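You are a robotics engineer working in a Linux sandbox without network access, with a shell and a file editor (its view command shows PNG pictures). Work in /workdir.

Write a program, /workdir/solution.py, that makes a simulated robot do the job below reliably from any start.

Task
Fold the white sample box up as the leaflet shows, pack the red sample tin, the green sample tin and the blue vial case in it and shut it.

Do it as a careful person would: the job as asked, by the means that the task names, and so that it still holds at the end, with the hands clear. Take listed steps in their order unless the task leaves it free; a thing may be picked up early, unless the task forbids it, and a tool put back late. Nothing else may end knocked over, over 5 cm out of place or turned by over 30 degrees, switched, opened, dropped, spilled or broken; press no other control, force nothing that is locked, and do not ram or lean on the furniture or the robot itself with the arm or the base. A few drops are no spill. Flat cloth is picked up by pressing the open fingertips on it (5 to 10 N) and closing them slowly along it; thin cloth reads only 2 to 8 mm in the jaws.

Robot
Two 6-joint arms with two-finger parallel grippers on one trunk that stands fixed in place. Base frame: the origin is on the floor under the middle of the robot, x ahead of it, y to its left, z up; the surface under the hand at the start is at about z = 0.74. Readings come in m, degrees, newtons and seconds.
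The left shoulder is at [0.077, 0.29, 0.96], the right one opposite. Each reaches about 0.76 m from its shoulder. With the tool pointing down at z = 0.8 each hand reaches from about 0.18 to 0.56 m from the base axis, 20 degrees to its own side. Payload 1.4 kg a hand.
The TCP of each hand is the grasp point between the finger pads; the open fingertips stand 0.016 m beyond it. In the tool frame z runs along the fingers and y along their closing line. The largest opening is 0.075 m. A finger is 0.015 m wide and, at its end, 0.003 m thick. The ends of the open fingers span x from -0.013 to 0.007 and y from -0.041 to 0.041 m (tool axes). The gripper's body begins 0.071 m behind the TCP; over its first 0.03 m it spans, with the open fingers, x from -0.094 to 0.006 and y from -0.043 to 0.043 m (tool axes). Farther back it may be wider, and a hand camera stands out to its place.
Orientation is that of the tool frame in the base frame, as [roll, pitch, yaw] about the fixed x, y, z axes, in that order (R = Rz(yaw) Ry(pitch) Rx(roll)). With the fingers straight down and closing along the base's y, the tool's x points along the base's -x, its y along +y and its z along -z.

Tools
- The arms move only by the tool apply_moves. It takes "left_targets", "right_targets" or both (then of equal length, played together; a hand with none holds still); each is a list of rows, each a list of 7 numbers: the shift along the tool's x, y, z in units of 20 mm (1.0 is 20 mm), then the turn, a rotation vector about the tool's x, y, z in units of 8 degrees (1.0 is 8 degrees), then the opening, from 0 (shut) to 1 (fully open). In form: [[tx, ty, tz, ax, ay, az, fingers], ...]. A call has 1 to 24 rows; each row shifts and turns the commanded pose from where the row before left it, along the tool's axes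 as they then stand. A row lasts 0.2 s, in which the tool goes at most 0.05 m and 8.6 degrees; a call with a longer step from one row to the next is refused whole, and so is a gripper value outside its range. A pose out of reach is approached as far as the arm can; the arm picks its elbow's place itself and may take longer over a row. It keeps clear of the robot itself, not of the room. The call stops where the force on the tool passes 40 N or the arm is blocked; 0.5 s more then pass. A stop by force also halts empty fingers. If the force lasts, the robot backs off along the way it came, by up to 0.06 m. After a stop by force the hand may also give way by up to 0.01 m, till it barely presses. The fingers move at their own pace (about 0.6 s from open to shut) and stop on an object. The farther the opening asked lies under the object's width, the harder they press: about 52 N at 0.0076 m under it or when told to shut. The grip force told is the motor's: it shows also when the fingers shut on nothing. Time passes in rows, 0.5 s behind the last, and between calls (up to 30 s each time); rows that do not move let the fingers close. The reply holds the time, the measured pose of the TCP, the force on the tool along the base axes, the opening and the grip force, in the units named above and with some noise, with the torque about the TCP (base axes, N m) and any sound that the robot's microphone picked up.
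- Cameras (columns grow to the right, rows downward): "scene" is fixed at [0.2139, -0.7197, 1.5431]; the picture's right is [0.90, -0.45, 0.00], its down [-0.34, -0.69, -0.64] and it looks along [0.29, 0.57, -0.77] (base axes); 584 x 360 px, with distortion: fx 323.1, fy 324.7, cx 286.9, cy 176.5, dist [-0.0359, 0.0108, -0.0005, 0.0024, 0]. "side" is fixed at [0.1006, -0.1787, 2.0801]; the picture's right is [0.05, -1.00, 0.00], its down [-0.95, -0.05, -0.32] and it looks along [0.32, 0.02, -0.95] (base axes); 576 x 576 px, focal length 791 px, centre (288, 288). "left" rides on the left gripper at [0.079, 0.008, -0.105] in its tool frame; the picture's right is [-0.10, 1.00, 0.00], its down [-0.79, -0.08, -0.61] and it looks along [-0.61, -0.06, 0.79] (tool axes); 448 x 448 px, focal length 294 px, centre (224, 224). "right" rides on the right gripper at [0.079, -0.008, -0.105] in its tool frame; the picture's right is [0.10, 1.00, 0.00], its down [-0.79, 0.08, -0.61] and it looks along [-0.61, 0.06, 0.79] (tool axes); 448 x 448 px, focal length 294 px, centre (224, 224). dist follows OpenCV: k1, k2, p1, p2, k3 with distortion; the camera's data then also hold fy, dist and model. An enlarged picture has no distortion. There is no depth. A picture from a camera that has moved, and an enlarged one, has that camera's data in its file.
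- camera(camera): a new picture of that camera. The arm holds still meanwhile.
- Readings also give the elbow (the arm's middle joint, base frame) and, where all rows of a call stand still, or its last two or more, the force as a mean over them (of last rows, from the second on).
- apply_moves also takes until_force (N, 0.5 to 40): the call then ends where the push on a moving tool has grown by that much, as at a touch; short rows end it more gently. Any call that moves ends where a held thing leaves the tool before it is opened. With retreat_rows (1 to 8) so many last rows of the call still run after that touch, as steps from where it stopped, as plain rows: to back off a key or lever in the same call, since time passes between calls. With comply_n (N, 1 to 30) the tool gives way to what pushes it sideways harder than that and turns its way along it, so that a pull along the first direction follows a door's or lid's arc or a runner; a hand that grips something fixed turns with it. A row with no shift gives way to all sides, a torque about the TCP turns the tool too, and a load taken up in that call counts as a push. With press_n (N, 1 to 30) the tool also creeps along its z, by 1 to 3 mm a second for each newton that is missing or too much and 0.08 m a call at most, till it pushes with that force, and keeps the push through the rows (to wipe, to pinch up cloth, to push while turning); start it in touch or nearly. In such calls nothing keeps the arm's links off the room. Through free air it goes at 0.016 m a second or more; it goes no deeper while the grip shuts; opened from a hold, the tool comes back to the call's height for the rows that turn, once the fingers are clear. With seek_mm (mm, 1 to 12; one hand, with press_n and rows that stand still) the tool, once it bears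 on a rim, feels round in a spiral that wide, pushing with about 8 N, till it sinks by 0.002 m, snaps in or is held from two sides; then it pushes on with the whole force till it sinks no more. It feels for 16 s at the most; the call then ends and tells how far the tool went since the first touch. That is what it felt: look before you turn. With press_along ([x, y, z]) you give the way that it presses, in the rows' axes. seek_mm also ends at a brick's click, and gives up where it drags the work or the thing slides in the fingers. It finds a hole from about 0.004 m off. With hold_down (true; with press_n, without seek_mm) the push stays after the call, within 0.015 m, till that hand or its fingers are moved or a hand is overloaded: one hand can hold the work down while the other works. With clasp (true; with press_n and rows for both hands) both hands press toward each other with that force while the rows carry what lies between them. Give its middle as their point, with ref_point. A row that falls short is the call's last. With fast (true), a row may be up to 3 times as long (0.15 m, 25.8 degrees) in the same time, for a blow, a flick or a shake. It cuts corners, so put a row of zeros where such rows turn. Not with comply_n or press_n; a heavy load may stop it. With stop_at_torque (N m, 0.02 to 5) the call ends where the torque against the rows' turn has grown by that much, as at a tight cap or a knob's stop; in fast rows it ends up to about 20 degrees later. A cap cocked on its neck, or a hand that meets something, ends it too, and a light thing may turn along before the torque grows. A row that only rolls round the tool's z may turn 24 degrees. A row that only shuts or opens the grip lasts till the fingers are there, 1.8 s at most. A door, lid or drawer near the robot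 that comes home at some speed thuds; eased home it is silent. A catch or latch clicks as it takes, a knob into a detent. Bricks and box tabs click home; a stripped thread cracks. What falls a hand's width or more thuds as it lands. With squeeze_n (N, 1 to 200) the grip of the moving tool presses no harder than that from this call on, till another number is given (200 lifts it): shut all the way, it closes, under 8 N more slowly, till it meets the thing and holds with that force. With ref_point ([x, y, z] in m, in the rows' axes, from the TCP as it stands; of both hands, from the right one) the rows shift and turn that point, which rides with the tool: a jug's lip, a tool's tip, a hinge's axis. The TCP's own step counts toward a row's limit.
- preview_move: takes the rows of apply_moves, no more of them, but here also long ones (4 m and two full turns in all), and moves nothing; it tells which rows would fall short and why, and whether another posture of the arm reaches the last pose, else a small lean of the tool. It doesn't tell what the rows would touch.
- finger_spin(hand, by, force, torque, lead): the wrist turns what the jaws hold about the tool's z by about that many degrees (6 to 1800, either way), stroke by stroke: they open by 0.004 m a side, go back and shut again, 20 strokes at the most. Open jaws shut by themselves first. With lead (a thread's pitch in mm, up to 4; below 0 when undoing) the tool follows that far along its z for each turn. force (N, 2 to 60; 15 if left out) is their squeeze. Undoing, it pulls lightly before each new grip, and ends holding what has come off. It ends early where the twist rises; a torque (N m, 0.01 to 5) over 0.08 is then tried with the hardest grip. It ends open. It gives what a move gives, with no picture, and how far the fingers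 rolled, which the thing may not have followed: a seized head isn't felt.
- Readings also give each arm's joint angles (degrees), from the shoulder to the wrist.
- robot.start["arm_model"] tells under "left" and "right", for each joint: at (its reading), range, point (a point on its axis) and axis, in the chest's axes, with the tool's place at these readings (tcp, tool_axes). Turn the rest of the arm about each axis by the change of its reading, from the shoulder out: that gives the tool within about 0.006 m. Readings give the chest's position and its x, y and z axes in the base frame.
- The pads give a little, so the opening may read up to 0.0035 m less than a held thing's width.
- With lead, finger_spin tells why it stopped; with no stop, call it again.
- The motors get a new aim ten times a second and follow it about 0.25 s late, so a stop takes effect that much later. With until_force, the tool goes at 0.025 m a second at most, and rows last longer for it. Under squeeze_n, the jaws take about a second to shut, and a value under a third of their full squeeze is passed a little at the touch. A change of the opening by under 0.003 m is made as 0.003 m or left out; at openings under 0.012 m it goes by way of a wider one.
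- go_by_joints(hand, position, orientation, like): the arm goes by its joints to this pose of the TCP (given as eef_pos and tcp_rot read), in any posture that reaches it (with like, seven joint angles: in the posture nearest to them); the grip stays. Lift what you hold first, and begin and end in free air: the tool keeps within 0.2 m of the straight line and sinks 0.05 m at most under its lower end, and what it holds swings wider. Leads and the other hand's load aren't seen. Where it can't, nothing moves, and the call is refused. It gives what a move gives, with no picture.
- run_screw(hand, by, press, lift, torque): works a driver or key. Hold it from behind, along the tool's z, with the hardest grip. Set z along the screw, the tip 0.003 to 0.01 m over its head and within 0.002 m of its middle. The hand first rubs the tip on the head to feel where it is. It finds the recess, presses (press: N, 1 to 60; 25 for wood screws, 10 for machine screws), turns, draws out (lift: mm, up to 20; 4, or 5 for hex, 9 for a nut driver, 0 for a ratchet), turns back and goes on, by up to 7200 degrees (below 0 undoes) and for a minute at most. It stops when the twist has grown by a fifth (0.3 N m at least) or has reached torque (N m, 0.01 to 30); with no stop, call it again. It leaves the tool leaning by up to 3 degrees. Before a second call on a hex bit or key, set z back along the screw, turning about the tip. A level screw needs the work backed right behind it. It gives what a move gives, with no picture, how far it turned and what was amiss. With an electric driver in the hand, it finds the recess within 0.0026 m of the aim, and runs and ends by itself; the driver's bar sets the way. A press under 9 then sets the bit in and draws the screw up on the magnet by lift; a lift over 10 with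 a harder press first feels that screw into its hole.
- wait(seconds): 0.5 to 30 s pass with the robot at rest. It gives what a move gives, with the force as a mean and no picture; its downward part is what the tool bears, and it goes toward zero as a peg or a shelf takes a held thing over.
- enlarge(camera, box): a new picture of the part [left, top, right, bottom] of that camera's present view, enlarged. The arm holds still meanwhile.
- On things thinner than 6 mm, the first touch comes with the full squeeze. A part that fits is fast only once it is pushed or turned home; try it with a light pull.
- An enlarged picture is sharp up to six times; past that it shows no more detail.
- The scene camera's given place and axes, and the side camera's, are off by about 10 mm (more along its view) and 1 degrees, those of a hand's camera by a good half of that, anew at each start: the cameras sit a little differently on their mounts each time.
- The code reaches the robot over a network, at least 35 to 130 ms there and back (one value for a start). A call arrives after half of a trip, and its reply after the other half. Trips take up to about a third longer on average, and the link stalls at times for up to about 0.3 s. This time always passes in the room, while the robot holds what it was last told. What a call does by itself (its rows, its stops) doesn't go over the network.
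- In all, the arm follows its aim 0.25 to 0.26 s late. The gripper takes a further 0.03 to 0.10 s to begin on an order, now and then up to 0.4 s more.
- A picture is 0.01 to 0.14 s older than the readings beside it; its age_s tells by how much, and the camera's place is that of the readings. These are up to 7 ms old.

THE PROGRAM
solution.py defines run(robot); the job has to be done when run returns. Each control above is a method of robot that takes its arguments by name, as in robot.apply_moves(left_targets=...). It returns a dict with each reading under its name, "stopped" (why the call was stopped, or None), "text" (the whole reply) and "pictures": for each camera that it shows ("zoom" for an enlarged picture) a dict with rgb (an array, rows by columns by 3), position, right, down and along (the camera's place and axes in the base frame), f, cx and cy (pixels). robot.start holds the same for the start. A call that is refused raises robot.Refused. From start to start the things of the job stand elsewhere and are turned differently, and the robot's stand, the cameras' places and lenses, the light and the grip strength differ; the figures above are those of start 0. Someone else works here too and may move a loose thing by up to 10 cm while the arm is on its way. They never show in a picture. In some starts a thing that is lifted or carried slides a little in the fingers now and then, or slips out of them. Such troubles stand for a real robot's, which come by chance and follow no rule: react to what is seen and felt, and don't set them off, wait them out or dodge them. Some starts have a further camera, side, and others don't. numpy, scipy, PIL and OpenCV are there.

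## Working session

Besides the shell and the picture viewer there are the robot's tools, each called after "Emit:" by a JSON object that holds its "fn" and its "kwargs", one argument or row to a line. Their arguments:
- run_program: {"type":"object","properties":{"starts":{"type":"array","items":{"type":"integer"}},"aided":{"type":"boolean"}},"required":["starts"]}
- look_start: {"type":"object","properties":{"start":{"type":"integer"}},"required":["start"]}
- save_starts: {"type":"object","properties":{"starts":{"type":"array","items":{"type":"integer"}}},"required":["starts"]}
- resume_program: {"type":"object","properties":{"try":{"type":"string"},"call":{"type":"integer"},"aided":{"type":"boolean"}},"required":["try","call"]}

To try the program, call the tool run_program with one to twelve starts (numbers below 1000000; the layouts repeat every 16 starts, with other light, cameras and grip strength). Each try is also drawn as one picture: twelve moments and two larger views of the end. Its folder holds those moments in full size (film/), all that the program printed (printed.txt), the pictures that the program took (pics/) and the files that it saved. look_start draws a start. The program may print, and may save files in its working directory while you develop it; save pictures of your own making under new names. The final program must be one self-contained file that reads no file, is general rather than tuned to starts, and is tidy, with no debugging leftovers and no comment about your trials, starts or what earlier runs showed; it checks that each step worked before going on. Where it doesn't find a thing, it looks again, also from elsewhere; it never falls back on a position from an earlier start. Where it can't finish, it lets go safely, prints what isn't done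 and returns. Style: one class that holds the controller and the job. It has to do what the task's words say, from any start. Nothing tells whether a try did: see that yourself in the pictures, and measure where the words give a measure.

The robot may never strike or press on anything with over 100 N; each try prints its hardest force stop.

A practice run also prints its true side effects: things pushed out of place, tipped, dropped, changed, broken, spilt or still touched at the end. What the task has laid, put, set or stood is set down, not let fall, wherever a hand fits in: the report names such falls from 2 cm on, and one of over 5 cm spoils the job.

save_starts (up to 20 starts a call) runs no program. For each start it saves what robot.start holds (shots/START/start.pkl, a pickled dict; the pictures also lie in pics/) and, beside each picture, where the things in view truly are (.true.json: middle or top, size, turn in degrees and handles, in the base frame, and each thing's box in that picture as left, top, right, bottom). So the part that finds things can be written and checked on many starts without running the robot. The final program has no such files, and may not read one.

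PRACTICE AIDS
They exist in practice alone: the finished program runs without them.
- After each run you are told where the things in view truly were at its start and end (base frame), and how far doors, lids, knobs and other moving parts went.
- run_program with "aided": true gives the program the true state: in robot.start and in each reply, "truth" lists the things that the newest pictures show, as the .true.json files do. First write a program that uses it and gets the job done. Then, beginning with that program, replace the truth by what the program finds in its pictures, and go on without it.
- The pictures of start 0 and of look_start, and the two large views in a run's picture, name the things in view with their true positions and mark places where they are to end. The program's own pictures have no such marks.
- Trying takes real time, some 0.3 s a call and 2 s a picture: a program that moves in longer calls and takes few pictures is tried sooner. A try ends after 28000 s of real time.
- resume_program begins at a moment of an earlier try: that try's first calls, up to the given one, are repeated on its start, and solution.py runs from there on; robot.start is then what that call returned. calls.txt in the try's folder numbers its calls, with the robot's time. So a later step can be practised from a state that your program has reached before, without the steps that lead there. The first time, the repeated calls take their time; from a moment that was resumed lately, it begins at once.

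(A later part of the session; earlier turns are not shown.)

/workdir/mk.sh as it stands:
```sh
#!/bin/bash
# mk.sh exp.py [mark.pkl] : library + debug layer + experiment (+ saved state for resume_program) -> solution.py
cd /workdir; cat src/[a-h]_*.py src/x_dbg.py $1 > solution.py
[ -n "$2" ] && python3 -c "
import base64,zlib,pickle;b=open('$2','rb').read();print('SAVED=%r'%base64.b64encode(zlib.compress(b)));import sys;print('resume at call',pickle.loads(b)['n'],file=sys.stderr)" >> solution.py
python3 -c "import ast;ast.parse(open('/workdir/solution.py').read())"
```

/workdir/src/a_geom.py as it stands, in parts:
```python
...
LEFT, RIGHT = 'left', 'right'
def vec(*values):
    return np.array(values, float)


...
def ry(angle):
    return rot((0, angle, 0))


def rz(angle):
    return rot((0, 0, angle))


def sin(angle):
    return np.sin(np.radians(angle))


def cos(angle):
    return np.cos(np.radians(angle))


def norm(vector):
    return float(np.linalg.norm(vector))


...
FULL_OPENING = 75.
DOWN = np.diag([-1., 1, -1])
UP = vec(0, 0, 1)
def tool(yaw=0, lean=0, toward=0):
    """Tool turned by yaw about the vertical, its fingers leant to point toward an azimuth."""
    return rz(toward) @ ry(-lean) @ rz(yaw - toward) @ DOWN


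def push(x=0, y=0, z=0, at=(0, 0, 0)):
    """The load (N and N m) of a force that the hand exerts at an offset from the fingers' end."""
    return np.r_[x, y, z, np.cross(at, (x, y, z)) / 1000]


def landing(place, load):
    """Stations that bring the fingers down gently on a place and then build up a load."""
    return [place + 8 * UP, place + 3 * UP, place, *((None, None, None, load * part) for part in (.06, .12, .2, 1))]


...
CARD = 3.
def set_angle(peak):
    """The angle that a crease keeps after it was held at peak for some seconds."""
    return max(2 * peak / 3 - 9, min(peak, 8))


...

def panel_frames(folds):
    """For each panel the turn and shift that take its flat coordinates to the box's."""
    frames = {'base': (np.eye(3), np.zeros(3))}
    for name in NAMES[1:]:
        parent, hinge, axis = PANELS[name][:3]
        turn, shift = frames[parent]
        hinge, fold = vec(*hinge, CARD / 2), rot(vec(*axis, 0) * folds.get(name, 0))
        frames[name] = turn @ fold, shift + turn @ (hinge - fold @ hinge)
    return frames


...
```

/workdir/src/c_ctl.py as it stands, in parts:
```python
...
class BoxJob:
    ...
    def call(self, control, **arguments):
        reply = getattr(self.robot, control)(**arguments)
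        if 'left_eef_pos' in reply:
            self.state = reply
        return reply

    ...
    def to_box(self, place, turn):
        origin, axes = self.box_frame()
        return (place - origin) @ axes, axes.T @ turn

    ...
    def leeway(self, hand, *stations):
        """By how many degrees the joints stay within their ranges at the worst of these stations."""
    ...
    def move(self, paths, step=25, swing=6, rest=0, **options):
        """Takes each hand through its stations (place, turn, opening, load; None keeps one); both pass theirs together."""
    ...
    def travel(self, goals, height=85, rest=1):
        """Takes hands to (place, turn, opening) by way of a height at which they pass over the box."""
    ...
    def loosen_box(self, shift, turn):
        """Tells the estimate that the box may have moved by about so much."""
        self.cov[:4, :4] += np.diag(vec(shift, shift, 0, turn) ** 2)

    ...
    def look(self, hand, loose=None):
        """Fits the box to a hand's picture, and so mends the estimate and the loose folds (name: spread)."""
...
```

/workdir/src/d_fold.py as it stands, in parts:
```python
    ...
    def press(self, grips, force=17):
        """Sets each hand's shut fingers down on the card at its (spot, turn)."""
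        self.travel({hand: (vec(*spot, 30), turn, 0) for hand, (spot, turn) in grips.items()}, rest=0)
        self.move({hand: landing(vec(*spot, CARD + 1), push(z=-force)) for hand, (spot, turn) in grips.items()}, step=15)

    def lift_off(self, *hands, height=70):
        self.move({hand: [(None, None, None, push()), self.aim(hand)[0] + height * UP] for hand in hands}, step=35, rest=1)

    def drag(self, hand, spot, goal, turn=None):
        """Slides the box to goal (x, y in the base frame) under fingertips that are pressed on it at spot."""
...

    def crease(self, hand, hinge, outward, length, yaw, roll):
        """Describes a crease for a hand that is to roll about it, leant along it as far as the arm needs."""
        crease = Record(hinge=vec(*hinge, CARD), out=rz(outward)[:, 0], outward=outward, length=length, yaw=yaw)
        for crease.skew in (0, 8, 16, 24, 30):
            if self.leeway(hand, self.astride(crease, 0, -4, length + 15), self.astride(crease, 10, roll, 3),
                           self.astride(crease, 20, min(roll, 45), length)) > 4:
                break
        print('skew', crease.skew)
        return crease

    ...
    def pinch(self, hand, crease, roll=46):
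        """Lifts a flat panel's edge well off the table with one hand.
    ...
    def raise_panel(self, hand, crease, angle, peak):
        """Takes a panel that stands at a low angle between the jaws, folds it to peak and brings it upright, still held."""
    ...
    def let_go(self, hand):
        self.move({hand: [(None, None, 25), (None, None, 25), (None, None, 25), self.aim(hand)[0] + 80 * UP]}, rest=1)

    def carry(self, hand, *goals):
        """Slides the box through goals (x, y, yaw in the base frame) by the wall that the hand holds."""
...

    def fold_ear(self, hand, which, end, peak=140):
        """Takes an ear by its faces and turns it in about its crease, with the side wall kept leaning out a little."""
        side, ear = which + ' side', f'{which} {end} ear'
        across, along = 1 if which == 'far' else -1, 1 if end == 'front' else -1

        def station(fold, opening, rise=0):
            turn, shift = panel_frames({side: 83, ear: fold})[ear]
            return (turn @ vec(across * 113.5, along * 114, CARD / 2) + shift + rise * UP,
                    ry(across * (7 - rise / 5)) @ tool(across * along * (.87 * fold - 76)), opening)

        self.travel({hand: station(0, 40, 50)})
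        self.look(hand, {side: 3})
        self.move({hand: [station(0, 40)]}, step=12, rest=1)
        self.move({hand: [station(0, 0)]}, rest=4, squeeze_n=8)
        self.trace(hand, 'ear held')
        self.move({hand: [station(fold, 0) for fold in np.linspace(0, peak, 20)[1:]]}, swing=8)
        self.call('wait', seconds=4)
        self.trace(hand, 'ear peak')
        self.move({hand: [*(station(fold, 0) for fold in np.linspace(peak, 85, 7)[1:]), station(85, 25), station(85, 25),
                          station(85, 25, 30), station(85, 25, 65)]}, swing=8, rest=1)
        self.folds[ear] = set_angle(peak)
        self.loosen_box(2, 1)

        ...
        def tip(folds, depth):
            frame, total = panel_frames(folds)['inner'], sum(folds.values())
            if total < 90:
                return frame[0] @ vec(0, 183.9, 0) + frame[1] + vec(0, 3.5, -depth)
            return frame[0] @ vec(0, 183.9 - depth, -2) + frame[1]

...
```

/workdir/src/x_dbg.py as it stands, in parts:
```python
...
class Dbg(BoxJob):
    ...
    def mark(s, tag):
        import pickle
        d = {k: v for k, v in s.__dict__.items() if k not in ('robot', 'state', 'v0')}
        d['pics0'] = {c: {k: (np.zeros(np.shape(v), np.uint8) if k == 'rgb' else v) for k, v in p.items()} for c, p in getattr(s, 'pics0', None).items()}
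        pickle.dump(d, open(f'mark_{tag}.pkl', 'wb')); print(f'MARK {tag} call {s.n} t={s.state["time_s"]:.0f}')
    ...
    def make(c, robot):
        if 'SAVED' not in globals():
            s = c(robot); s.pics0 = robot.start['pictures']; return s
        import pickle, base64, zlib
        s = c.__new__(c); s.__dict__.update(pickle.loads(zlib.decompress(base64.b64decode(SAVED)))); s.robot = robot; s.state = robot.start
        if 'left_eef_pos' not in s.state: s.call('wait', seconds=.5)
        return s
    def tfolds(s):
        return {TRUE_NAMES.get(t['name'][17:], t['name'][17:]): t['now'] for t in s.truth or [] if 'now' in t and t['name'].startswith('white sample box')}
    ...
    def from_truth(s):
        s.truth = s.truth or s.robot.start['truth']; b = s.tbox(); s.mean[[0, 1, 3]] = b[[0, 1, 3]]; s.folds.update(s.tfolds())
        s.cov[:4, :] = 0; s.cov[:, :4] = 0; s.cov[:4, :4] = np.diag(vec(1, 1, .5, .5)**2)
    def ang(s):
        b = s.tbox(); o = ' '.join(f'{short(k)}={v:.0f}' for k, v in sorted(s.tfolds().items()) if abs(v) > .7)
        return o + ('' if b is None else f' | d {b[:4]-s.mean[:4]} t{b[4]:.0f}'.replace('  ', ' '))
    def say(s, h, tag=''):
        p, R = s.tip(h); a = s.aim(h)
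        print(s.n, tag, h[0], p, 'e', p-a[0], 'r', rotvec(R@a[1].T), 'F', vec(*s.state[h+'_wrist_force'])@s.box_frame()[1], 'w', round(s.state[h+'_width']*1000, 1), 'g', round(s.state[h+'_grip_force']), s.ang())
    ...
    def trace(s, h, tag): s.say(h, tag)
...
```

Emit:
{"fn": "run_program", "kwargs": {
  "starts": [15],
  "aided": true
}}

```text
start 15: the program crashed; ended at 12 s after 7 calls; force stops 0; side effects: shipper is still touched; picture: runs/042_start15/film.png
truly, at the start (base frame, m): white sample box middle [0.353, -0.045, 0.741], turned -172.0 degrees; red sample tin middle [0.588, 0.24, 0.75], turned 145.0 degrees; white sample box inside top [0.353, -0.047, 0.743], turned -172.0 degrees; green sample tin middle [0.267, 0.242, 0.75], turned -108.0 degrees; blue vial case middle [0.358, 0.295, 0.75], turned -3.0 degrees; white sample box right side middle [0.243, -0.061, 0.741], turned to 0.0 degrees (shut 90.0, open 0.0); white sample box right front ear middle [0.228, 0.045, 0.741], turned to -0.0 degrees (shut 90.0, open 0.0); white sample box front wall middle [0.338, 0.06, 0.741], turned to -0.0 degrees (shut 90.0, open 0.0); white sample box wall top middle [0.334, 0.088, 0.741], turned to -0.0 degrees (shut 90.0, open 0.0); white sample box inner wall middle [0.33, 0.115, 0.741], turned to 0.0 degrees (shut 90.0, open 0.0); white sample box right back ear middle [0.258, -0.166, 0.741], turned to 0.0 degrees (shut 90.0, open 0.0); white sample box back wall middle [0.368, -0.15, 0.741], turned to -0.0 degrees (shut 90.0, open 0.0); white sample box left side middle [0.463, -0.029, 0.741], turned to 0.0 degrees (shut 90.0, open 0.0); white sample box left front ear middle [0.447, 0.077, 0.741], turned to -0.0 degrees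 (shut 90.0, open 0.0); white sample box left back ear middle [0.478, -0.134, 0.741], turned to 0.0 degrees (shut 90.0, open 0.0); white sample box right lid wing middle [0.283, -0.268, 0.741], turned to 0.0 degrees (shut 90.0, open 0.0)
truly, at the end (base frame, m): white sample box middle [0.353, -0.045, 0.741], turned -172.0 degrees; red sample tin middle [0.588, 0.24, 0.75], turned 145.0 degrees; white sample box inside top [0.353, -0.047, 0.743], turned -172.0 degrees; green sample tin middle [0.267, 0.242, 0.75], turned -108.0 degrees; blue vial case middle [0.358, 0.295, 0.75], turned -3.0 degrees; white sample box right side middle [0.243, -0.061, 0.741], turned to 0.1 degrees (shut 90.0, open 0.0); white sample box right back ear middle [0.258, -0.166, 0.741], turned to 0.1 degrees (shut 90.0, open 0.0); white sample box back wall middle [0.368, -0.15, 0.741], turned to 0.1 degrees (shut 90.0, open 0.0); white sample box right front ear middle [0.228, 0.045, 0.742], turned to -0.0 degrees (shut 90.0, open 0.0); white sample box right lid wing middle [0.283, -0.268, 0.742], turned to 0.0 degrees (shut 90.0, open 0.0); white sample box front wall middle [0.338, 0.06, 0.742], turned to -0.0 degrees (shut 90.0, open 0.0); white sample box lid middle [0.383, -0.25, 0.742], turned to -0.0 degrees (shut 90.0, open 0.0); white sample box wall top middle [0.334, 0.088, 0.742], turned to -0.0 degrees (shut 90.0, open 0.0); white sample box left side middle [0.463, -0.029, 0.742], turned to -0.0 degrees (shut 90.0, open 0.0); white sample box left back ear middle [0.478, -0.134, 0.742], turned to 0.0 degrees (shut 90.0, open 0.0); white sample box inner wall middle [0.33, 0.115, 0.742], turned to -0.0 degrees (shut 90.0, open 0.0)
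truly, parts that move: white sample box right side turns from 90 (shut) to 0 (open) degrees: 0 at the start, 0 to 0.1 on the way, 0.1 at the end; white sample box right front ear turns from 90 (shut) to 0 (open) degrees: -0 at the start, -0 to -0 on the way, -0 at the end; white sample box front wall turns from 90 (shut) to 0 (open) degrees: -0 at the start, -0 to -0 on the way, -0 at the end; white sample box wall top turns from 90 (shut) to 0 (open) degrees: -0 at the start, -0 to -0 on the way, -0 at the end; white sample box inner wall turns from 90 (shut) to 0 (open) degrees: 0 at the start, 0 to 0 on the way, -0 at the end; white sample box right back ear turns from 90 (shut) to 0 (open) degrees: 0 at the start, 0 to 0.1 on the way, 0.1 at the end; white sample box back wall turns from 90 (shut) to 0 (open) degrees: -0 at the start, -0 to 0.1 on the way, 0.1 at the end; white sample box left side turns from 90 (shut) to 0 (open) degrees: 0 at the start, 0 to 0 on the way, -0 at the end
4 look r ok 183 / 197 dp [-1.5 -8.6 -2.6] dr [-1.   2.8  0.4] 
skew 30
6 look r ok 197 / 200 dp [-0.9 -4.6 -4.6] dr [-1.3  0.1  0.1] 
   MSG 7 right hand out of reach, approached as far as the arm can: row 9 (row 9: the arm would meet the robot's body; short by 0.004 m and 1.0 degrees)
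Traceback (most recent call last):
  File "solution.py", line 871, in run
    print(s.pinch(R, c)); s.mark('pinched')
          ~~~~~~~^^^^^^
  File "solution.py", line 653, in pinch
    self.move({hand: [(down[0] + 25 * UP, *down[1:3]), *landing(down[0], down[3])]}, step=15)
    ~~~~~~~~~^^^^^^^^^^^^^^^^^^^^^^^^^^^^^^^^^^^^^^^^^^^^^^^^^^^^^^^^^^^^^^^^^^^^^^^^^^^^^^^^
  File "solution.py", line 489, in move
    raise Mishap(f'a move was cut short ({trouble})')
<run_path>.Mishap: a move was cut short (right hand out of reach, approached as far as the arm can: row 9 (row 9: the arm would meet the robot's body; short by 0.004 m and 1.0 degrees))
```

```bash
cd /workdir && cat > exp/f1.py <<'EOF'


def run(robot):
    s = Dbg.make(robot); R = RIGHT; L = LEFT
    s.from_truth(); y0 = s.mean[3]
    s.travel({L: (s.to_box(vec(330, 300, 900), DOWN)[0], tool(-y0), 75), R: (vec(-20, -40, 80), tool(-y0), 75)}, rest=3); s.look(R)
    c = s.crease(R, (86.5, -50), 0, 49.3, 90, 58)
    print(s.pinch(R, c)); s.mark('pinched')
    s.raise_panel(R, c, 18, 148)
    s.carry(R, vec(395, -60, 0)); s.say(R, 'carried'); s.let_go(R); s.folds.update(s.tfolds()); s.look(R); s.mark('far')
    c = s.crease(R, (-86.5, 0), 180, 49.3, 90, 50)
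    print(s.pinch(R, c))
    s.raise_panel(R, c, 18, 142); s.let_go(R); s.folds.update(s.tfolds()); s.look(R); print(s.ang()); s.mark('near')
EOF
./mk.sh exp/f1.py
```

```text
(no output)
```

Emit:
{"fn": "run_program", "kwargs": {
  "starts": [15],
  "aided": true
}}

```text
start 15: the program ran to its end; ended at 95 s after 41 calls; force stops 0; side effects: none; picture: runs/043_start15/film.png
truly, at the start (base frame, m): white sample box middle [0.353, -0.045, 0.741], turned -172.0 degrees; red sample tin middle [0.588, 0.24, 0.75], turned 145.0 degrees; white sample box inside top [0.353, -0.047, 0.743], turned -172.0 degrees; green sample tin middle [0.267, 0.242, 0.75], turned -108.0 degrees; blue vial case middle [0.358, 0.295, 0.75], turned -3.0 degrees; white sample box right side middle [0.243, -0.061, 0.741], turned to 0.0 degrees (shut 90.0, open 0.0); white sample box right front ear middle [0.228, 0.045, 0.741], turned to -0.0 degrees (shut 90.0, open 0.0); white sample box front wall middle [0.338, 0.06, 0.741], turned to -0.0 degrees (shut 90.0, open 0.0); white sample box wall top middle [0.334, 0.088, 0.741], turned to -0.0 degrees (shut 90.0, open 0.0); white sample box inner wall middle [0.33, 0.115, 0.741], turned to 0.0 degrees (shut 90.0, open 0.0); white sample box right back ear middle [0.258, -0.166, 0.741], turned to 0.0 degrees (shut 90.0, open 0.0); white sample box back wall middle [0.368, -0.15, 0.741], turned to -0.0 degrees (shut 90.0, open 0.0); white sample box left side middle [0.463, -0.029, 0.741], turned to 0.0 degrees (shut 90.0, open 0.0); white sample box left front ear middle [0.447, 0.077, 0.741], turned to -0.0 degrees (shut 90.0, open 0.0); white sample box left back ear middle [0.478, -0.134, 0.741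], turned to 0.0 degrees (shut 90.0, open 0.0); white sample box right lid wing middle [0.283, -0.268, 0.741], turned to 0.0 degrees (shut 90.0, open 0.0)
truly, at the end (base frame, m): white sample box middle [0.381, -0.035, 0.741], turned -171.0 degrees; red sample tin middle [0.588, 0.24, 0.75], turned 145.0 degrees; white sample box inside top [0.381, -0.037, 0.743], turned -171.0 degrees; green sample tin middle [0.267, 0.242, 0.75], turned -108.0 degrees; blue vial case middle [0.358, 0.295, 0.75], turned -3.0 degrees; white sample box right side middle [0.271, -0.052, 0.742], turned to 0.1 degrees (shut 90.0, open 0.0); white sample box right back ear middle [0.287, -0.157, 0.742], turned to 0.6 degrees (shut 90.0, open 0.0); white sample box back wall middle [0.397, -0.14, 0.742], turned to 0.0 degrees (shut 90.0, open 0.0); white sample box right front ear middle [0.254, 0.054, 0.742], turned to 0.3 degrees (shut 90.0, open 0.0); white sample box front wall middle [0.364, 0.07, 0.742], turned to 0.1 degrees (shut 90.0, open 0.0); white sample box wall top middle [0.36, 0.097, 0.742], turned to -0.0 degrees (shut 90.0, open 0.0); white sample box left side middle [0.489, -0.018, 0.75], turned to 19.1 degrees (shut 90.0, open 0.0); white sample box right lid wing middle [0.313, -0.259, 0.742], turned to 0.0 degrees (shut 90.0, open 0.0); white sample box lid middle [0.413, -0.24, 0.742], turned to -0.0 degrees (shut 90.0, open 0.0); white sample box left back ear middle [0.505, -0.123, 0.75], turned to 0.2 degrees (shut 90.0, open 0.0); white sample box inner wall middle [0.356, 0.124, 0.742], turned to 0.0 degrees (shut 90.0, open 0.0)
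truly, parts that move: white sample box right side turns from 90 (shut) to 0 (open) degrees: 0 at the start, -0.1 to 0.2 on the way, 0.1 at the end; white sample box right front ear turns from 90 (shut) to 0 (open) degrees: -0 at the start, -0 to 0.3 on the way, 0.3 at the end; white sample box front wall turns from 90 (shut) to 0 (open) degrees: -0 at the start, -0 to 0.3 on the way, 0.1 at the end; white sample box wall top turns from 90 (shut) to 0 (open) degrees: -0 at the start, -0 to -0 on the way, -0 at the end; white sample box inner wall turns from 90 (shut) to 0 (open) degrees: 0 at the start, 0 to 0 on the way, 0 at the end; white sample box right back ear turns from 90 (shut) to 0 (open) degrees: 0 at the start, 0 to 0.6 on the way, 0.6 at the end; white sample box back wall turns from 90 (shut) to 0 (open) degrees: -0 at the start, -0 to 0.2 on the way, 0 at the end; white sample box left side turns from 90 (shut) to 0 (open) degrees: 0 at the start, 0 to 48.8 on the way, 19.1 at the end
4 look r ok 184 / 199 dp [-1.5 -8.8 -2.8] dr [-0.9  2.8  0.3] 
skew 0
6 look r ok 186 / 197 dp [ 2.4 -1.5  2.3] dr [-0.4 -0.5  0.1] 
12 roll r [101.2 -44.2  15.7] e [-3.7  5.8 -3.3] r [1.3 0.9 0.6] F [-1.5  1.  16.2] w 41.0 g 9 fs=49 | d [ 0.6 0.3 -0.5 0.1] t0
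True
MARK pinched call 13 t=27
14 astride r [101.  -48.3  -3.8] e [-0.9  1.7 -4.9] r [ 0.3 -0.   0.2] F [-1.   2.6 20.2] w 74.5 g 0 fs=22 | d [-0.4 0.3 -0.5 0.1] t0
15 rolled r [ 81.8 -43.9  15.6] e [-0.9  5.8 -6.3] r [2.  1.1 1.5] F [ 2.2  0.8 12.5] w 51.3 g 0 fs=22 | d [-1.4 -0.7 -0.5 0.1] t0
16 closed r [ 69.8 -46.4  -0.9] e [-8.8  3.6 -4.9] r [0.5 2.  1.1] F [-10.3  -1.4  22. ] w 5.3 g 0 fs=22 | d [ 0.6 -0.7 -0.5 0.1] t0
17 clamped r [ 69.1 -46.3  -3.2] e [-9.5  3.7 -7.3] r [0.2 2.3 1.4] F [-6.9 -0.1 18.6] w 0.0 g 40 fs=22 | d [ 2.6 -0.7 -0.5 0.1] t0
19 peak r [ 70.2 -46.6  -2.9] e [-9.5  3.4 -8.6] r [-0.1  1.7  1.6] F [-2.9  1.1 11.9] w 0.0 g 40 fs=22 | d [ 3.6 -0.7 -0.5 0.1] t0
20 upright r [ 89.1 -49.5  10.4] e [2.4 0.5 0.9] r [ 0.3 -0.6 -0.1] F [-4.8 -2.2  0.7] w 0.0 g 40 fs=22 | d [ 5.6 0.3 -0.5 0.1] t0
21 carried r [ 85.8 -50.8  13.3] e [-1.  -0.8  1.8] r [ 0.4  0.  -0. ] F [-7.3 -3.   0. ] w 0.0 g 39 fs=22 | d [-35.  14.  -0.5  8. ] t0
23 look r BAD 21 / 225 dp [-0.1  0.1 -0.1] dr [ 0.  0. -0.] 
MARK far call 23 t=52
skew 24
25 look r BAD 9 / 183 dp [-0.  0. -0.] dr [0. 0. 0.] 
31 roll r [-112.9  -11.3   10.6] e [ -8.  -11.3  -8.3] r [-3.1  1.4  0.9] F [-8.6 -1.5 18.8] w 35.7 g 0 fs=19 | d [-25.  13.  -0.5  8. ] t0
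False
33 astride r [-112.3   -6.     0.2] e [-10.3  -6.   -0.9] r [-1.3  2.1 -0.1] F [ 1.8 -0.9 24.3] w 74.5 g 0 fs=19 | d [-6. 25. -0.5 8. ] t0
34 rolled r [-88.3 -10.   16.6] e [ -6.  -10.   -4.3] r [-3.4  1.4  0.4] F [-5.3 -1.8 17.5] w 51.3 g 0 fs=19 | d [-8. 25. -0.5 8. ] t0
35 closed r [-73.9  -9.8  -0.6] e [ 4.9 -9.5 -4.1] r [-2.2 -1.5  1.4] F [ 5.2 -0.7 14. ] w 2.3 g 0 fs=19 | d [-9. 25. -0.5 9. ] t0
36 clamped r [-72.5  -9.5  -2. ] e [ 6.3 -9.1 -5.5] r [-2.1 -1.9  1.4] F [ 6.  -0.7 13.3] w 0.0 g 40 fs=19 | d [-9. 25. -0.5 9. ] t0
38 peak r [-74.5  -8.7  -0.9] e [ 5.7 -8.7 -7.3] r [-1.3 -1.8  1.3] F [-4.7 -2.4  9.9] w 0.0 g 40 fs=19 | d [-9. 25. -0.5 9. ] t0
39 upright r [-88.7  -1.1   8.6] e [-1.9 -1.1 -0.9] r [-0.1  0.8  0.2] F [ 3.7  2.1 -2. ] w 0.0 g 41 fs=19 | d [-14.  25.  -0.5  9. ] t0
41 look r ok 208 / 221 dp [  7.6 -18.9  -2.2] dr [-1.2  0.1 -8.4] 
fs=19 | d [-4.5 3.3 -0.5 1.8] t0
MARK near call 41 t=95
```

```bash
cd /workdir
python3 - <<'EOF'
p='/workdir/src/d_fold.py'; s=open(p).read()
a=s.index('    def crease'); b=s.index('    def fold_ear')
s=s[:a]+'''    def pinch(self, hand, name):
        """Lifts a flat panel's edge well off the table with one hand.

        One pad is closed against the panel's edge while the other fingertip, pressed on the card, slides
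        just over the crease. The hand then rolls about the crease and takes the panel along.
        """
        spot, outward, length = CREASES[name]
        out, hinge, tilt, span = rz(outward)[:, 0], vec(*spot, CARD), -3.5, length - 5

        def station(inset, lean, width, opening=None, force=20, share=1., inward=0):
            along = out * cos(lean) + UP * sin(lean)
            return (hinge - inset * out + along * width / 2, tool((outward + 90) % 180, lean, outward) @ ry(-skew),
                    opening or width, push(*(-force * UP - inward * along), at=-along * width / 2 * share))

        for roll, skew in ((54, 0), (54, 8), (50, 8), (50, 16), (46, 16), (46, 24), (42, 24), (38, 24)):
            if self.leeway(hand, station(10, tilt, length + 15), station(-3, roll, span)) > 4:
                break
        print('roll, skew', roll, skew)
        down = station(10, tilt, length + 15, share=.2)
        self.travel({hand: (down[0] + 55 * UP, down[1], FULL_OPENING)})
        self.look(hand)
        self.move({hand: [(down[0] + 25 * UP, *down[1:3]), *landing(down[0], down[3])]}, step=15)
        self.move({hand: [station(min(10, width - length + 2), tilt, width, share=.2)
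                          for width in np.linspace(length + 15, span, 6)[1:]]}, rest=1)
        self.move({hand: [station(-3, tilt, span, span + 4, share=.7)]}, rest=1)
        self.move({hand: [station(-3, tilt, span, span - 8, share=.7, inward=4)]}, rest=4, squeeze_n=10)
        self.move({hand: [station(-3, lean, span, span - 8, inward=4) for lean in np.linspace(tilt, roll, 25)[1:]]})
        self.call('wait', seconds=1.5)
        self.trace(hand, 'roll')
        held = self.state[hand + '_grip_force'] > 4
        self.move({hand: [station(-5, roll, span + 8, FULL_OPENING, 10), station(-5, roll, FULL_OPENING, force=10),
                          station(-5, roll / 2, FULL_OPENING, force=0), (down[0] + 70 * UP, down[1])]},
                  step=35, swing=8, rest=1, squeeze_n=200)
        self.loosen_box(4, 1)
        self.folds[name] = set_angle(roll) - 3 if held else 0
        return held

    def sweep(self, hand, name, turn, offset, peak, last_force=5):
        """Pushes a lifted panel over to peak with the shut fingers, sets the crease and eases it back."""
        spot, outward, length = CREASES[name]
        out, hinge, angle = rz(outward)[:, 0], vec(*spot, CARD / 2), self.folds[name]
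        grip = np.clip(length * sin(angle) - 6, 6, 12)

        def station(fold, share=1):
            along, normal = out * cos(fold) + UP * sin(fold), out * sin(fold) - UP * cos(fold)
            depth = np.interp(fold, (45, 75), (grip, 12))
            force = share * np.interp(fold, (30, 60, 135, max(peak, 136)), (5 if angle < 30 else 0, 1.5, 4.5, last_force))
            if fold < 90:
                return hinge + length * along + CARD / 2 * normal - depth * UP + offset * out, turn, 0, push(*(-force * out))
            return hinge + (length - depth) * along + (CARD / 2 + offset * sin(fold)) * normal, turn, 0, push(*(-force * normal))

        start = station(angle, 0)[0]
        self.travel({hand: (start + 14 * out + 55 * UP, turn, 0)})
        self.look(hand, {name: 3})
        self.move({hand: [start + 14 * out + 12 * UP, start + 14 * out + 5 * UP, start + 14 * out]}, step=15, rest=1)
        self.move({hand: [start, *(station(fold) for fold in np.linspace(angle, peak, int((peak - angle) / 9) + 2))]}, step=8)
        self.call('wait', seconds=4.5 if peak > 120 else 2)
        self.trace(hand, 'peak')
        back = set_angle(peak) - 20
        self.move({hand: [*(station(fold, 0) for fold in np.linspace(peak, back, 7)), station(back, 0)[0] + 8 * out + 45 * UP]}, step=15)
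        self.loosen_box(3, 1.5)
        self.folds[name] = set_angle(peak)

    def carry(self, hand, side, *goals):
        """Takes the box by a raised side wall and slides it through goals (x, y, yaw in the base frame)."""
        spot, outward, _ = CREASES[side]
        out = rz(outward)[:, 0]
        place, turn = vec(*spot, 22), tool(90) @ ry(-12)
        self.travel({hand: (place + 6 * out + 50 * UP, turn, 60)})
        self.look(hand, {side: 5})
        self.move({hand: [place + 6 * out, (place + 2 * out, None, 25), (place, None, 0)]}, step=12, rest=4, squeeze_n=45)
        self.trace(hand, 'gripped')
        start, poses = self.mean[[0, 1, 3]], []
        for goal in goals:
            count = int(max(norm(goal[:2] - start[:2]) / 15, abs(goal[2] - start[2]) / 3)) + 1
            poses, start = [*poses, *np.linspace(start, goal, count + 1)[1:]], goal
        self.move({hand: [self.to_box(vec(x, y, self.mean[2]) + rz(yaw) @ (place + 2 * UP), rz(yaw) @ turn) for x, y, yaw in poses]}, rest=2)
        self.mean[[0, 1, 3]] = goals[-1]
        self.loosen_box(5, 2)
        self.move({hand: [(place + 3 * out, None, 20), (place + 8 * out, None, 50), (), place + 8 * out + 60 * UP]}, rest=1)
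        self.look(hand, {side: 5})

'''+s[b:]
open(p,'w').write(s)
p='/workdir/src/a_geom.py'; s=open(p).read()
s=s.replace('''def panel_frames(folds):''','''# The panels that are lifted from the table: where on the crease, which way they lie from it, and how far.
CREASES = {'far side': ((86.5, -45), 0, 49.3), 'near side': ((-86.5, -35), 180, 49.3), 'inner': ((-5, 137.5), 90, 46.4),
           'far wing': ((82.3, -222), 0, 40.6), 'near wing': ((-82.3, -222), 180, 40.6), 'flap': ((0, -283.2), -90, 40.1)}


def panel_frames(folds):''')
s=s.replace("return max(2 * peak / 3 - 9, min(peak, 8))","return max(.62 * peak - 6, min(peak, 6))")
open(p,'w').write(s)
EOF
cat > exp/f2.py <<'EOF'


def run(robot):
    s = Dbg.make(robot); R = RIGHT; L = LEFT
    s.from_truth(); y0 = s.mean[3]
    s.travel({L: (s.to_box(vec(330, 300, 900), DOWN)[0], tool(-y0), 75), R: (vec(-20, -40, 80), tool(-y0), 75)}, rest=3); s.look(R)
    print(s.pinch(R, 'far side'))
    s.travel({L: (vec(0, 110, 80), tool(0, 25, -60), 75)}, rest=2); s.look(L)
    s.press({L: ((0, 60), tool(0, 30, -70))})
    s.sweep(R, 'far side', tool(0, 18, 50), 8, 147, 11); s.look(R, {'far side': 5}); print(s.ang())
    s.lift_off(L); s.travel({L: (vec(0, 250, 110), tool(0), 75)})
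    s.carry(R, 'far side', vec(400, -60, 0)); print(s.ang()); s.mark('carried')
    for nm in ('near side', 'near wing', 'far wing', 'flap'):
        print(s.pinch(R, nm))
    s.travel({R: (vec(0, -220, 100), tool(0), 75)})
    print(s.pinch(L, 'inner')); s.mark('pinched')
    s.press({L: ((0, 60), tool(0, 30, -70))})
    s.sweep(R, 'near side', tool(80, 10, 0), 4, 147, 11); s.look(R, {'near side': 5}); print(s.ang()); s.mark('sides')
    s.folds.update(s.tfolds())
    for which in ('far', 'near'):
        s.fold_ear(R, which, 'back')
    s.lift_off(L); s.travel({L: (vec(0, 220, 110), tool(0), 75)})
    s.drag(R, (0, 0), vec(380, -5), tool(0)); s.look(R); print(s.ang())
    s.travel({R: (vec(0, -60, 80), tool(0, 30, 70), 0)}); s.look(R)
    s.press({R: ((0, -30), tool(0, 30, 70))})
    for which in ('far', 'near'):
        s.fold_ear(L, which, 'front')
    s.look(L); print(s.ang()); s.mark('ears')
EOF
./mk.sh exp/f2.py
```

```text
(no output)
```

Emit:
{"fn": "run_program", "kwargs": {
  "starts": [15],
  "aided": true
}}

```text
start 15: the program ran to its end; ended at 317 s after 126 calls; force stops 0; side effects: shipper is still touched; picture: runs/044_start15/film.png
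truly, at the start (base frame, m): white sample box middle [0.353, -0.045, 0.741], turned -172.0 degrees; red sample tin middle [0.588, 0.24, 0.75], turned 145.0 degrees; white sample box inside top [0.353, -0.047, 0.743], turned -172.0 degrees; green sample tin middle [0.267, 0.242, 0.75], turned -108.0 degrees; blue vial case middle [0.358, 0.295, 0.75], turned -3.0 degrees; white sample box right side middle [0.243, -0.061, 0.741], turned to 0.0 degrees (shut 90.0, open 0.0); white sample box right front ear middle [0.228, 0.045, 0.741], turned to -0.0 degrees (shut 90.0, open 0.0); white sample box front wall middle [0.338, 0.06, 0.741], turned to -0.0 degrees (shut 90.0, open 0.0); white sample box wall top middle [0.334, 0.088, 0.741], turned to -0.0 degrees (shut 90.0, open 0.0); white sample box inner wall middle [0.33, 0.115, 0.741], turned to 0.0 degrees (shut 90.0, open 0.0); white sample box right back ear middle [0.258, -0.166, 0.741], turned to 0.0 degrees (shut 90.0, open 0.0); white sample box back wall middle [0.368, -0.15, 0.741], turned to -0.0 degrees (shut 90.0, open 0.0); white sample box left side middle [0.463, -0.029, 0.741], turned to 0.0 degrees (shut 90.0, open 0.0); white sample box left front ear middle [0.447, 0.077, 0.741], turned to -0.0 degrees (shut 90.0, open 0.0); white sample box left back ear middle [0.478, -0.134, 0.741], turned to 0.0 degrees (shut 90.0, open 0.0); white sample box right lid wing middle [0.283, -0.268, 0.741], turned to 0.0 degrees (shut 90.0, open 0.0)
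truly, at the end (base frame, m): white sample box middle [0.392, -0.018, 0.741], turned -176.0 degrees; red sample tin middle [0.588, 0.24, 0.75], turned 145.0 degrees; white sample box inside top [0.392, -0.019, 0.743], turned -176.0 degrees; green sample tin middle [0.267, 0.242, 0.75], turned -108.0 degrees; blue vial case middle [0.358, 0.295, 0.75], turned -3.0 degrees; white sample box back wall middle [0.399, -0.124, 0.741], turned to 0.1 degrees (shut 90.0, open 0.0); white sample box left back ear middle [0.461, -0.097, 0.769], turned to 77.2 degrees (shut 90.0, open 0.0); white sample box left side middle [0.481, -0.011, 0.766], turned to 82.1 degrees (shut 90.0, open 0.0); white sample box right side middle [0.281, -0.026, 0.742], turned to 0.8 degrees (shut 90.0, open 0.0); white sample box right back ear middle [0.289, -0.131, 0.742], turned to 0.5 degrees (shut 90.0, open 0.0); white sample box front wall middle [0.384, 0.088, 0.742], turned to 0.0 degrees (shut 90.0, open 0.0); white sample box right front ear middle [0.273, 0.082, 0.742], turned to 0.2 degrees (shut 90.0, open 0.0); white sample box wall top middle [0.382, 0.116, 0.742], turned to -0.3 degrees (shut 90.0, open 0.0); white sample box left front ear middle [0.447, 0.07, 0.77], turned to 78.6 degrees (shut 90.0, open 0.0); white sample box inner wall middle [0.381, 0.142, 0.75], turned to 21.3 degrees (shut 90.0, open 0.0); white sample box lid middle [0.406, -0.224, 0.742], turned to -0.1 degrees (shut 90.0, open 0.0)
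truly, parts that move: white sample box right side turns from 90 (shut) to 0 (open) degrees: 0 at the start, 0 to 1.3 on the way, 0.8 at the end; white sample box right front ear turns from 90 (shut) to 0 (open) degrees: -0 at the start, -0 to 0.3 on the way, 0.2 at the end; white sample box front wall turns from 90 (shut) to 0 (open) degrees: -0 at the start, -0.3 to 0.5 on the way, 0 at the end; white sample box wall top turns from 90 (shut) to 0 (open) degrees: -0 at the start, -0.6 to 1.4 on the way, -0.3 at the end; white sample box inner wall turns from 90 (shut) to 0 (open) degrees: 0 at the start, 0 to 47.1 on the way, 21.3 at the end; white sample box right back ear turns from 90 (shut) to 0 (open) degrees: 0 at the start, 0 to 1.1 on the way, 0.5 at the end; white sample box back wall turns from 90 (shut) to 0 (open) degrees: -0 at the start, -0.2 to 0.7 on the way, 0.1 at the end; white sample box left side turns from 90 (shut) to 0 (open) degrees: 0 at the start, 0 to 141.9 on the way, 82.1 at the end
1.6  19.3] e [-8.6 -3.3  1.4] r [-0.7  2.2  0.7] F [-4.8  5.8 20.8] w 39.1 g 10 fbe=-2 ffe=-2 fw=26 flap=26 inner=47 top=1 | d [0.4 3.7 0.4 1.1] t0
True
MARK pinched call 78 t=183
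82 look r ok 108 / 128 dp [  3.1 -18.9  -0.8] dr [-1.1 -0.2 -0.3] ns=1
85 peak r [-35.7 -28.6  18. ] e [21.5  6.4 -6.9] r [ 1.7 -4.1  0.1] F [-1.9 -1.7  1. ] w 0.0 g 40 fbe=-2 ffe=-2 fs=81 inner=21 nbe=1 ns=1 | d [ 3.2 5.7 -0.6 1.3] t0
87 look r BAD 46 / 112 dp [0.1 0.3 0.1] dr [ 0.1 -0.   0. ] ns=85
fbe=-2 ffe=-2 fs=81 inner=21 nbe=1 ns=1 | d [ 3.2 5.7 -0.6 1.3] t0
MARK sides call 87 t=207
89 look r ok 166 / 175 dp [-1.7 -0.7  0.9] dr [ 0.2  0.2 -0.3] fs=81
91 ear held r [  83.2 -112.2   30.1] e [-6.6  1.8  1.8] r [0.5 1.7 0.3] F [-4.3 -0.1  1.7] w 2.7 g 11 fbe=13 ffe=-2 fs=81 fw=26 inner=21 ns=1 | d [ 2.8 5.1 -0.6 1. ] t0
93 ear peak r [ 65.9 -54.2  32.4] e [-1.  -3.5  1.3] r [-0.6  0.1  0.5] F [ 1.6  0.5 -0.1] w 2.7 g 12 fbe=135 ffe=-2 fs=82 fw=26 inner=21 ns=1 | d [ 2.8 5.1 -0.6 1. ] t0
96 look r ok 110 / 144 dp [0.6 2.8 0.6] dr [ 0.3 -0.3 -0. ] ns=3
98 ear held r [ -92.3 -114.7   25.6] e [-2.6 -0.7 -2.7] r [-0.2  0.5  0. ] F [-0.7 -0.5  1.5] w 0.0 g 40 ffe=-2 fs=82 inner=21 ns=1 | d [ 2.7 6.6 -0.6 0.8] t0
100 ear peak r [-68.7 -52.   30.3] e [-1.2 -0.8 -0.5] r [ 0.1  0.4 -0.1] F [2.8 1.2 0.3] w 0.0 g 40 fbe=78 ffe=-2 fs=82 inner=21 ns=1 | d [ 2.7 6.6 -0.6 0.8] t0
107 look r ok 136 / 167 dp [-5.2 13.7 -0.2] dr [-0.2  0.2 -1.3] 
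fbe=77 ffe=-2 fs=82 inner=21 ns=1 | d [ 3.8 1.6 -0.6 0.5] t0
109 look r ok 173 / 191 dp [-1.9  1.4  0.9] dr [ 0.2 -0.1  0.3] 
113 look l ok 159 / 194 dp [-1.5  1.5 -1.6] dr [ 1.2 -0.5  0.3] fs=81
115 ear held l [ 81.6 113.4  29.5] e [-8.2 -0.7  1.3] r [-0.4  2.  -0.1] F [-3.8  1.3  1.6] w 2.7 g 11 fbe=77 ffe=14 fs=81 inner=21 ns=1 | d [ 1.9 2.3 -0.6 0.6] t0
117 ear peak l [65.2 53.8 31. ] e [-1.7  3.1 -0.1] r [ 0.6  0.6 -0. ] F [ 4.4 -3.2  0.6] w 2.7 g 12 fbe=77 ffe=137 fs=81 inner=21 ns=1 | d [ 1.9 2.3 -0.6 0.6] t0
120 look l ok 157 / 168 dp [ 2.5 -1.1  0.4] dr [-0.3 -0.2  0.2] ns=3
122 ear held l [-91.9 116.2  23.7] e [-2.1  2.2 -4.6] r [ 0.5  0.6 -0.2] F [-0.2  1.1  2.6] w 0.0 g 0 fbe=77 ffe=79 fs=82 inner=21 ns=1 | d [ 2.7 2.5 -0.6 0.6] t0
124 ear peak l [-66.9  50.9  30.7] e [ 0.1  0.1 -0.4] r [ 0.2 -0.  -0.3] F [-2.   3.9  1.6] w 0.0 g 0 fbe=77 ffe=79 fs=82 inner=21 ns=1 | d [ 2.7 2.5 -0.6 0.6] t0
126 look l ok 158 / 222 dp [-1.5 -0.6  0.5] dr [-0.1  0.  -0.2] 
fbe=77 ffe=79 fs=82 inner=21 ns=1 | d [ 1.6 2.4 -0.6 0.5] t0
MARK ears call 126 t=316
```

```bash
cd /workdir && head -48 runs/044_start15/printed.txt | cut -c1-210
```

```text
4 look r ok 183 / 197 dp [-1.5 -8.6 -2.6] dr [-1.   2.8  0.4] 
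roll, skew 54 0
6 look r ok 183 / 193 dp [ 2.5 -1.8  2.3] dr [-0.4 -0.5  0.1] 
12 roll r [ 96.7 -38.8  17. ] e [-5.8  6.2 -3.9] r [1.5 0.5 0.8] F [-1.3  1.5 15.9] w 41.4 g 8 fs=57 | d [-0.4 0.3 -0.5 0.1] t0
True
15 look l ok 222 / 236 dp [-7.3  0.6 -2.2] dr [ 0.7  0.5 -0.7] 
19 look r ok 99 / 112 dp [-8.8  5.2 -0.5] dr [0.4 0.7 0.6] fs=25
22 peak r [ 54.8 -49.9  22.2] e [-3.6 -4.9 -4.6] r [-1.1  0.3  0.1] F [ 7.6 -1.4  6.6] w 0.0 g 37 fbe=-16 ffe=-16 fs=142 | d [-0.5 0.3 -0.5 -1.5] t0
24 look r ok 81 / 119 dp [2.9 6.3 1.7] dr [ 0.2 -0.2  2.1] fs=83
fbe=-2 ffe=-2 fs=82 | d [-0.1 1.5 -0.5 0.5] t0
28 look r ok 110 / 112 dp [-1.1 -3.5 -1. ] dr [-1.1 -0.3 -0.8] fs=83
29 gripped r [ 83.8 -48.   16.6] e [-2.7 -3.  -5.4] r [-0.2  0.6 -0.2] F [6.2 2.4 0. ] w 2.3 g 52 fbe=-2 ffe=-2 fs=90 | d [-1.3 2.9 0.5 0.2] t0
32 look r ok 135 / 136 dp [-3.9 -2.3  0.5] dr [-0.1  0.  -0.9] fs=83
fbe=-2 ffe=-2 fs=82 | d [-1.8 4.5 0.5 0.1] t0
MARK carried call 32 t=70
roll, skew 46 16
34 look r ok 190 / 220 dp [ 2.9 -6.4 -2.3] dr [-0.6 -0.2  0.5] 
40 roll r [-107.6  -42.3    9.8] e [-2.7 -7.3 -9.1] r [-1.7  0.1  0.8] F [-7.1 -1.8 16.9] w 37.2 g 0 fbe=-2 fs=82 nbe=1 | d [-1.  2.7 -0.6 0.8] t0
False
roll, skew 50 8
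43 look r ok 168 / 178 dp [4.6 4.7 0.7] dr [ 0.1 -0.5 -0.1] 
49 roll r [ -97.7 -222.8    6.6] e [ -0.9  -0.8 -10. ] r [-0.1 -0.2  0.3] F [-5.9 -0.7 13.1] w 27.0 g 0 fbe=-2 nbe=1 | d [-0.1 5.8 0.4 0.8] t0
False
roll, skew 54 0
52 look r ok 127 / 127 dp [1.8 1.8 1.1] dr [0.3 0.2 0.3] 
58 roll r [  87.9 -219.6    8.6] e [-7.9  2.4 -8.8] r [0.9 1.6 0.6] F [ 1.4  0.5 12.9] w 36.5 g 7 fbe=-2 fs=81 fw=57 | d [-0.7 7.2 0.4 1.1] t0
True
roll, skew 54 0
61 look r ok 102 / 123 dp [-12.4   8.2   0.8] dr [ 0.6 -0.2 -2.1] 
67 roll r [  -0.7 -288.    11.5] e [-0.7  8.5 -5.6] r [ 2.8  0.3 -0.3] F [-2.5 -1.3 22.5] w 35.3 g 8 fbe=-2 fw=26 flap=55 nbe=1 | d [ 2.3 11.1 0.4 0.9] t0
True
roll, skew 46 16
71 look l ok 134 / 145 dp [-2.4 -1.8  0.7] dr [-0.1 -0.4  0.2] 
77 roll l [-13.6 151.6  19.3] e [-8.6 -3.3  1.4] r [-0.7  2.2  0.7] F [-4.8  5.8 20.8] w 39.1 g 10 fbe=-2 ffe=-2 fw=26 flap=26 inner=47 top=1 | d [0.4 3.7 0.4 1.1] t0
True
MARK pinched call 78 t=183
82 look r ok 108 / 128 dp [  3.1 -18.9  -0.8] dr [-1.1 -0.2 -0.3] ns=1
85 peak r [-35.7 -28.6  18. ] e [21.5  6.4 -6.9] r [ 1.7 -4.1  0.1] F [-1.9 -1.7  1. ] w 0.0 g 40 fbe=-2 ffe=-2 fs=81 inner=21 nbe=1 ns=1 | d [ 3.2 5.7 -0.6 1.3] t0
87 look r BAD 46 / 112 dp [0.1 0.3 0.1] dr [ 0.1 -0.   0. ] ns=85
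fbe=-2 ffe=-2 fs=81 inner=21 nbe=1 ns=1 | d [ 3.2 5.7 -0.6 1.3] t0
MARK sides call 87 t=207
89 look r ok 166 / 175 dp [-1.7 -0.7  0.9] dr [ 0.2  0.2 -0.3] fs=81
91 ear held r [  83.2 -112.2   30.1] e [-6.6  1.8  1.8] r [0.5 1.7 0.3] F [-4.3 -0.1  1.7] w 2.7 g 11 fbe=13 ffe=-2 fs=81 fw=26 inner=21 ns=1 | d [ 2.8 5.1 -0.6 1. ] t0
93 ear peak r [ 65.9 -54.2  32.4] e [-1.  -3.5  1.3] r [-0.6  0.1  0.5] F [ 1.6  0.5 -0.1] w 2.7 g 12 fbe=135 ffe=-2 fs=82 fw=26 inner=21 ns=1 | d [ 2.8 5.1 -0.6 1. ] t0
96 look r ok 110 / 144 dp [0.6 2.8 0.6] dr [ 0.3 -0.3 -0. ] ns=3
98 ear held r [ -92.3 -114.7   25.6] e [-2.6 -0.7 -2.7] r [-0.2  0.5  0. ] F [-0.7 -0.5  1.5] w 0.0 g 40 ffe=-2 fs=82 inner=21 ns=1 | d [ 2.7 6.6 -0.6 0.8] t0
100 ear peak r [-68.7 -52.   30.3] e [-1.2 -0.8 -0.5] r [ 0.1  0.4 -0.1] F [2.8 1.2 0.3] w 0.0 g 40 fbe=78 ffe=-2 fs=82 inner=21 ns=1 | d [ 2.7 6.6 -0.6 0.8] t0
107 look r ok 136 / 167 dp [-5.2 13.7 -0.2] dr [-0.2  0.2 -1.3] 
```

```bash
cd /workdir
cat > exp/f3.py <<'EOF'


def run(robot):
    s = Dbg.make(robot); R = RIGHT; L = LEFT
    mv = s.move
    def move(paths, **k):
        r = mv(paths, **k)
        if s.tip(R)[0][2] < 25:
            s.say(R, 'm'); s.call('enlarge', camera='right', box=[114, 110, 334, 330])
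        return r
    s.move = move
    print(s.pinch(R, 'near side'))
EOF
./mk.sh exp/f3.py runs/044_start15/mark_carried.pkl
```

```text
resume at call 32
```

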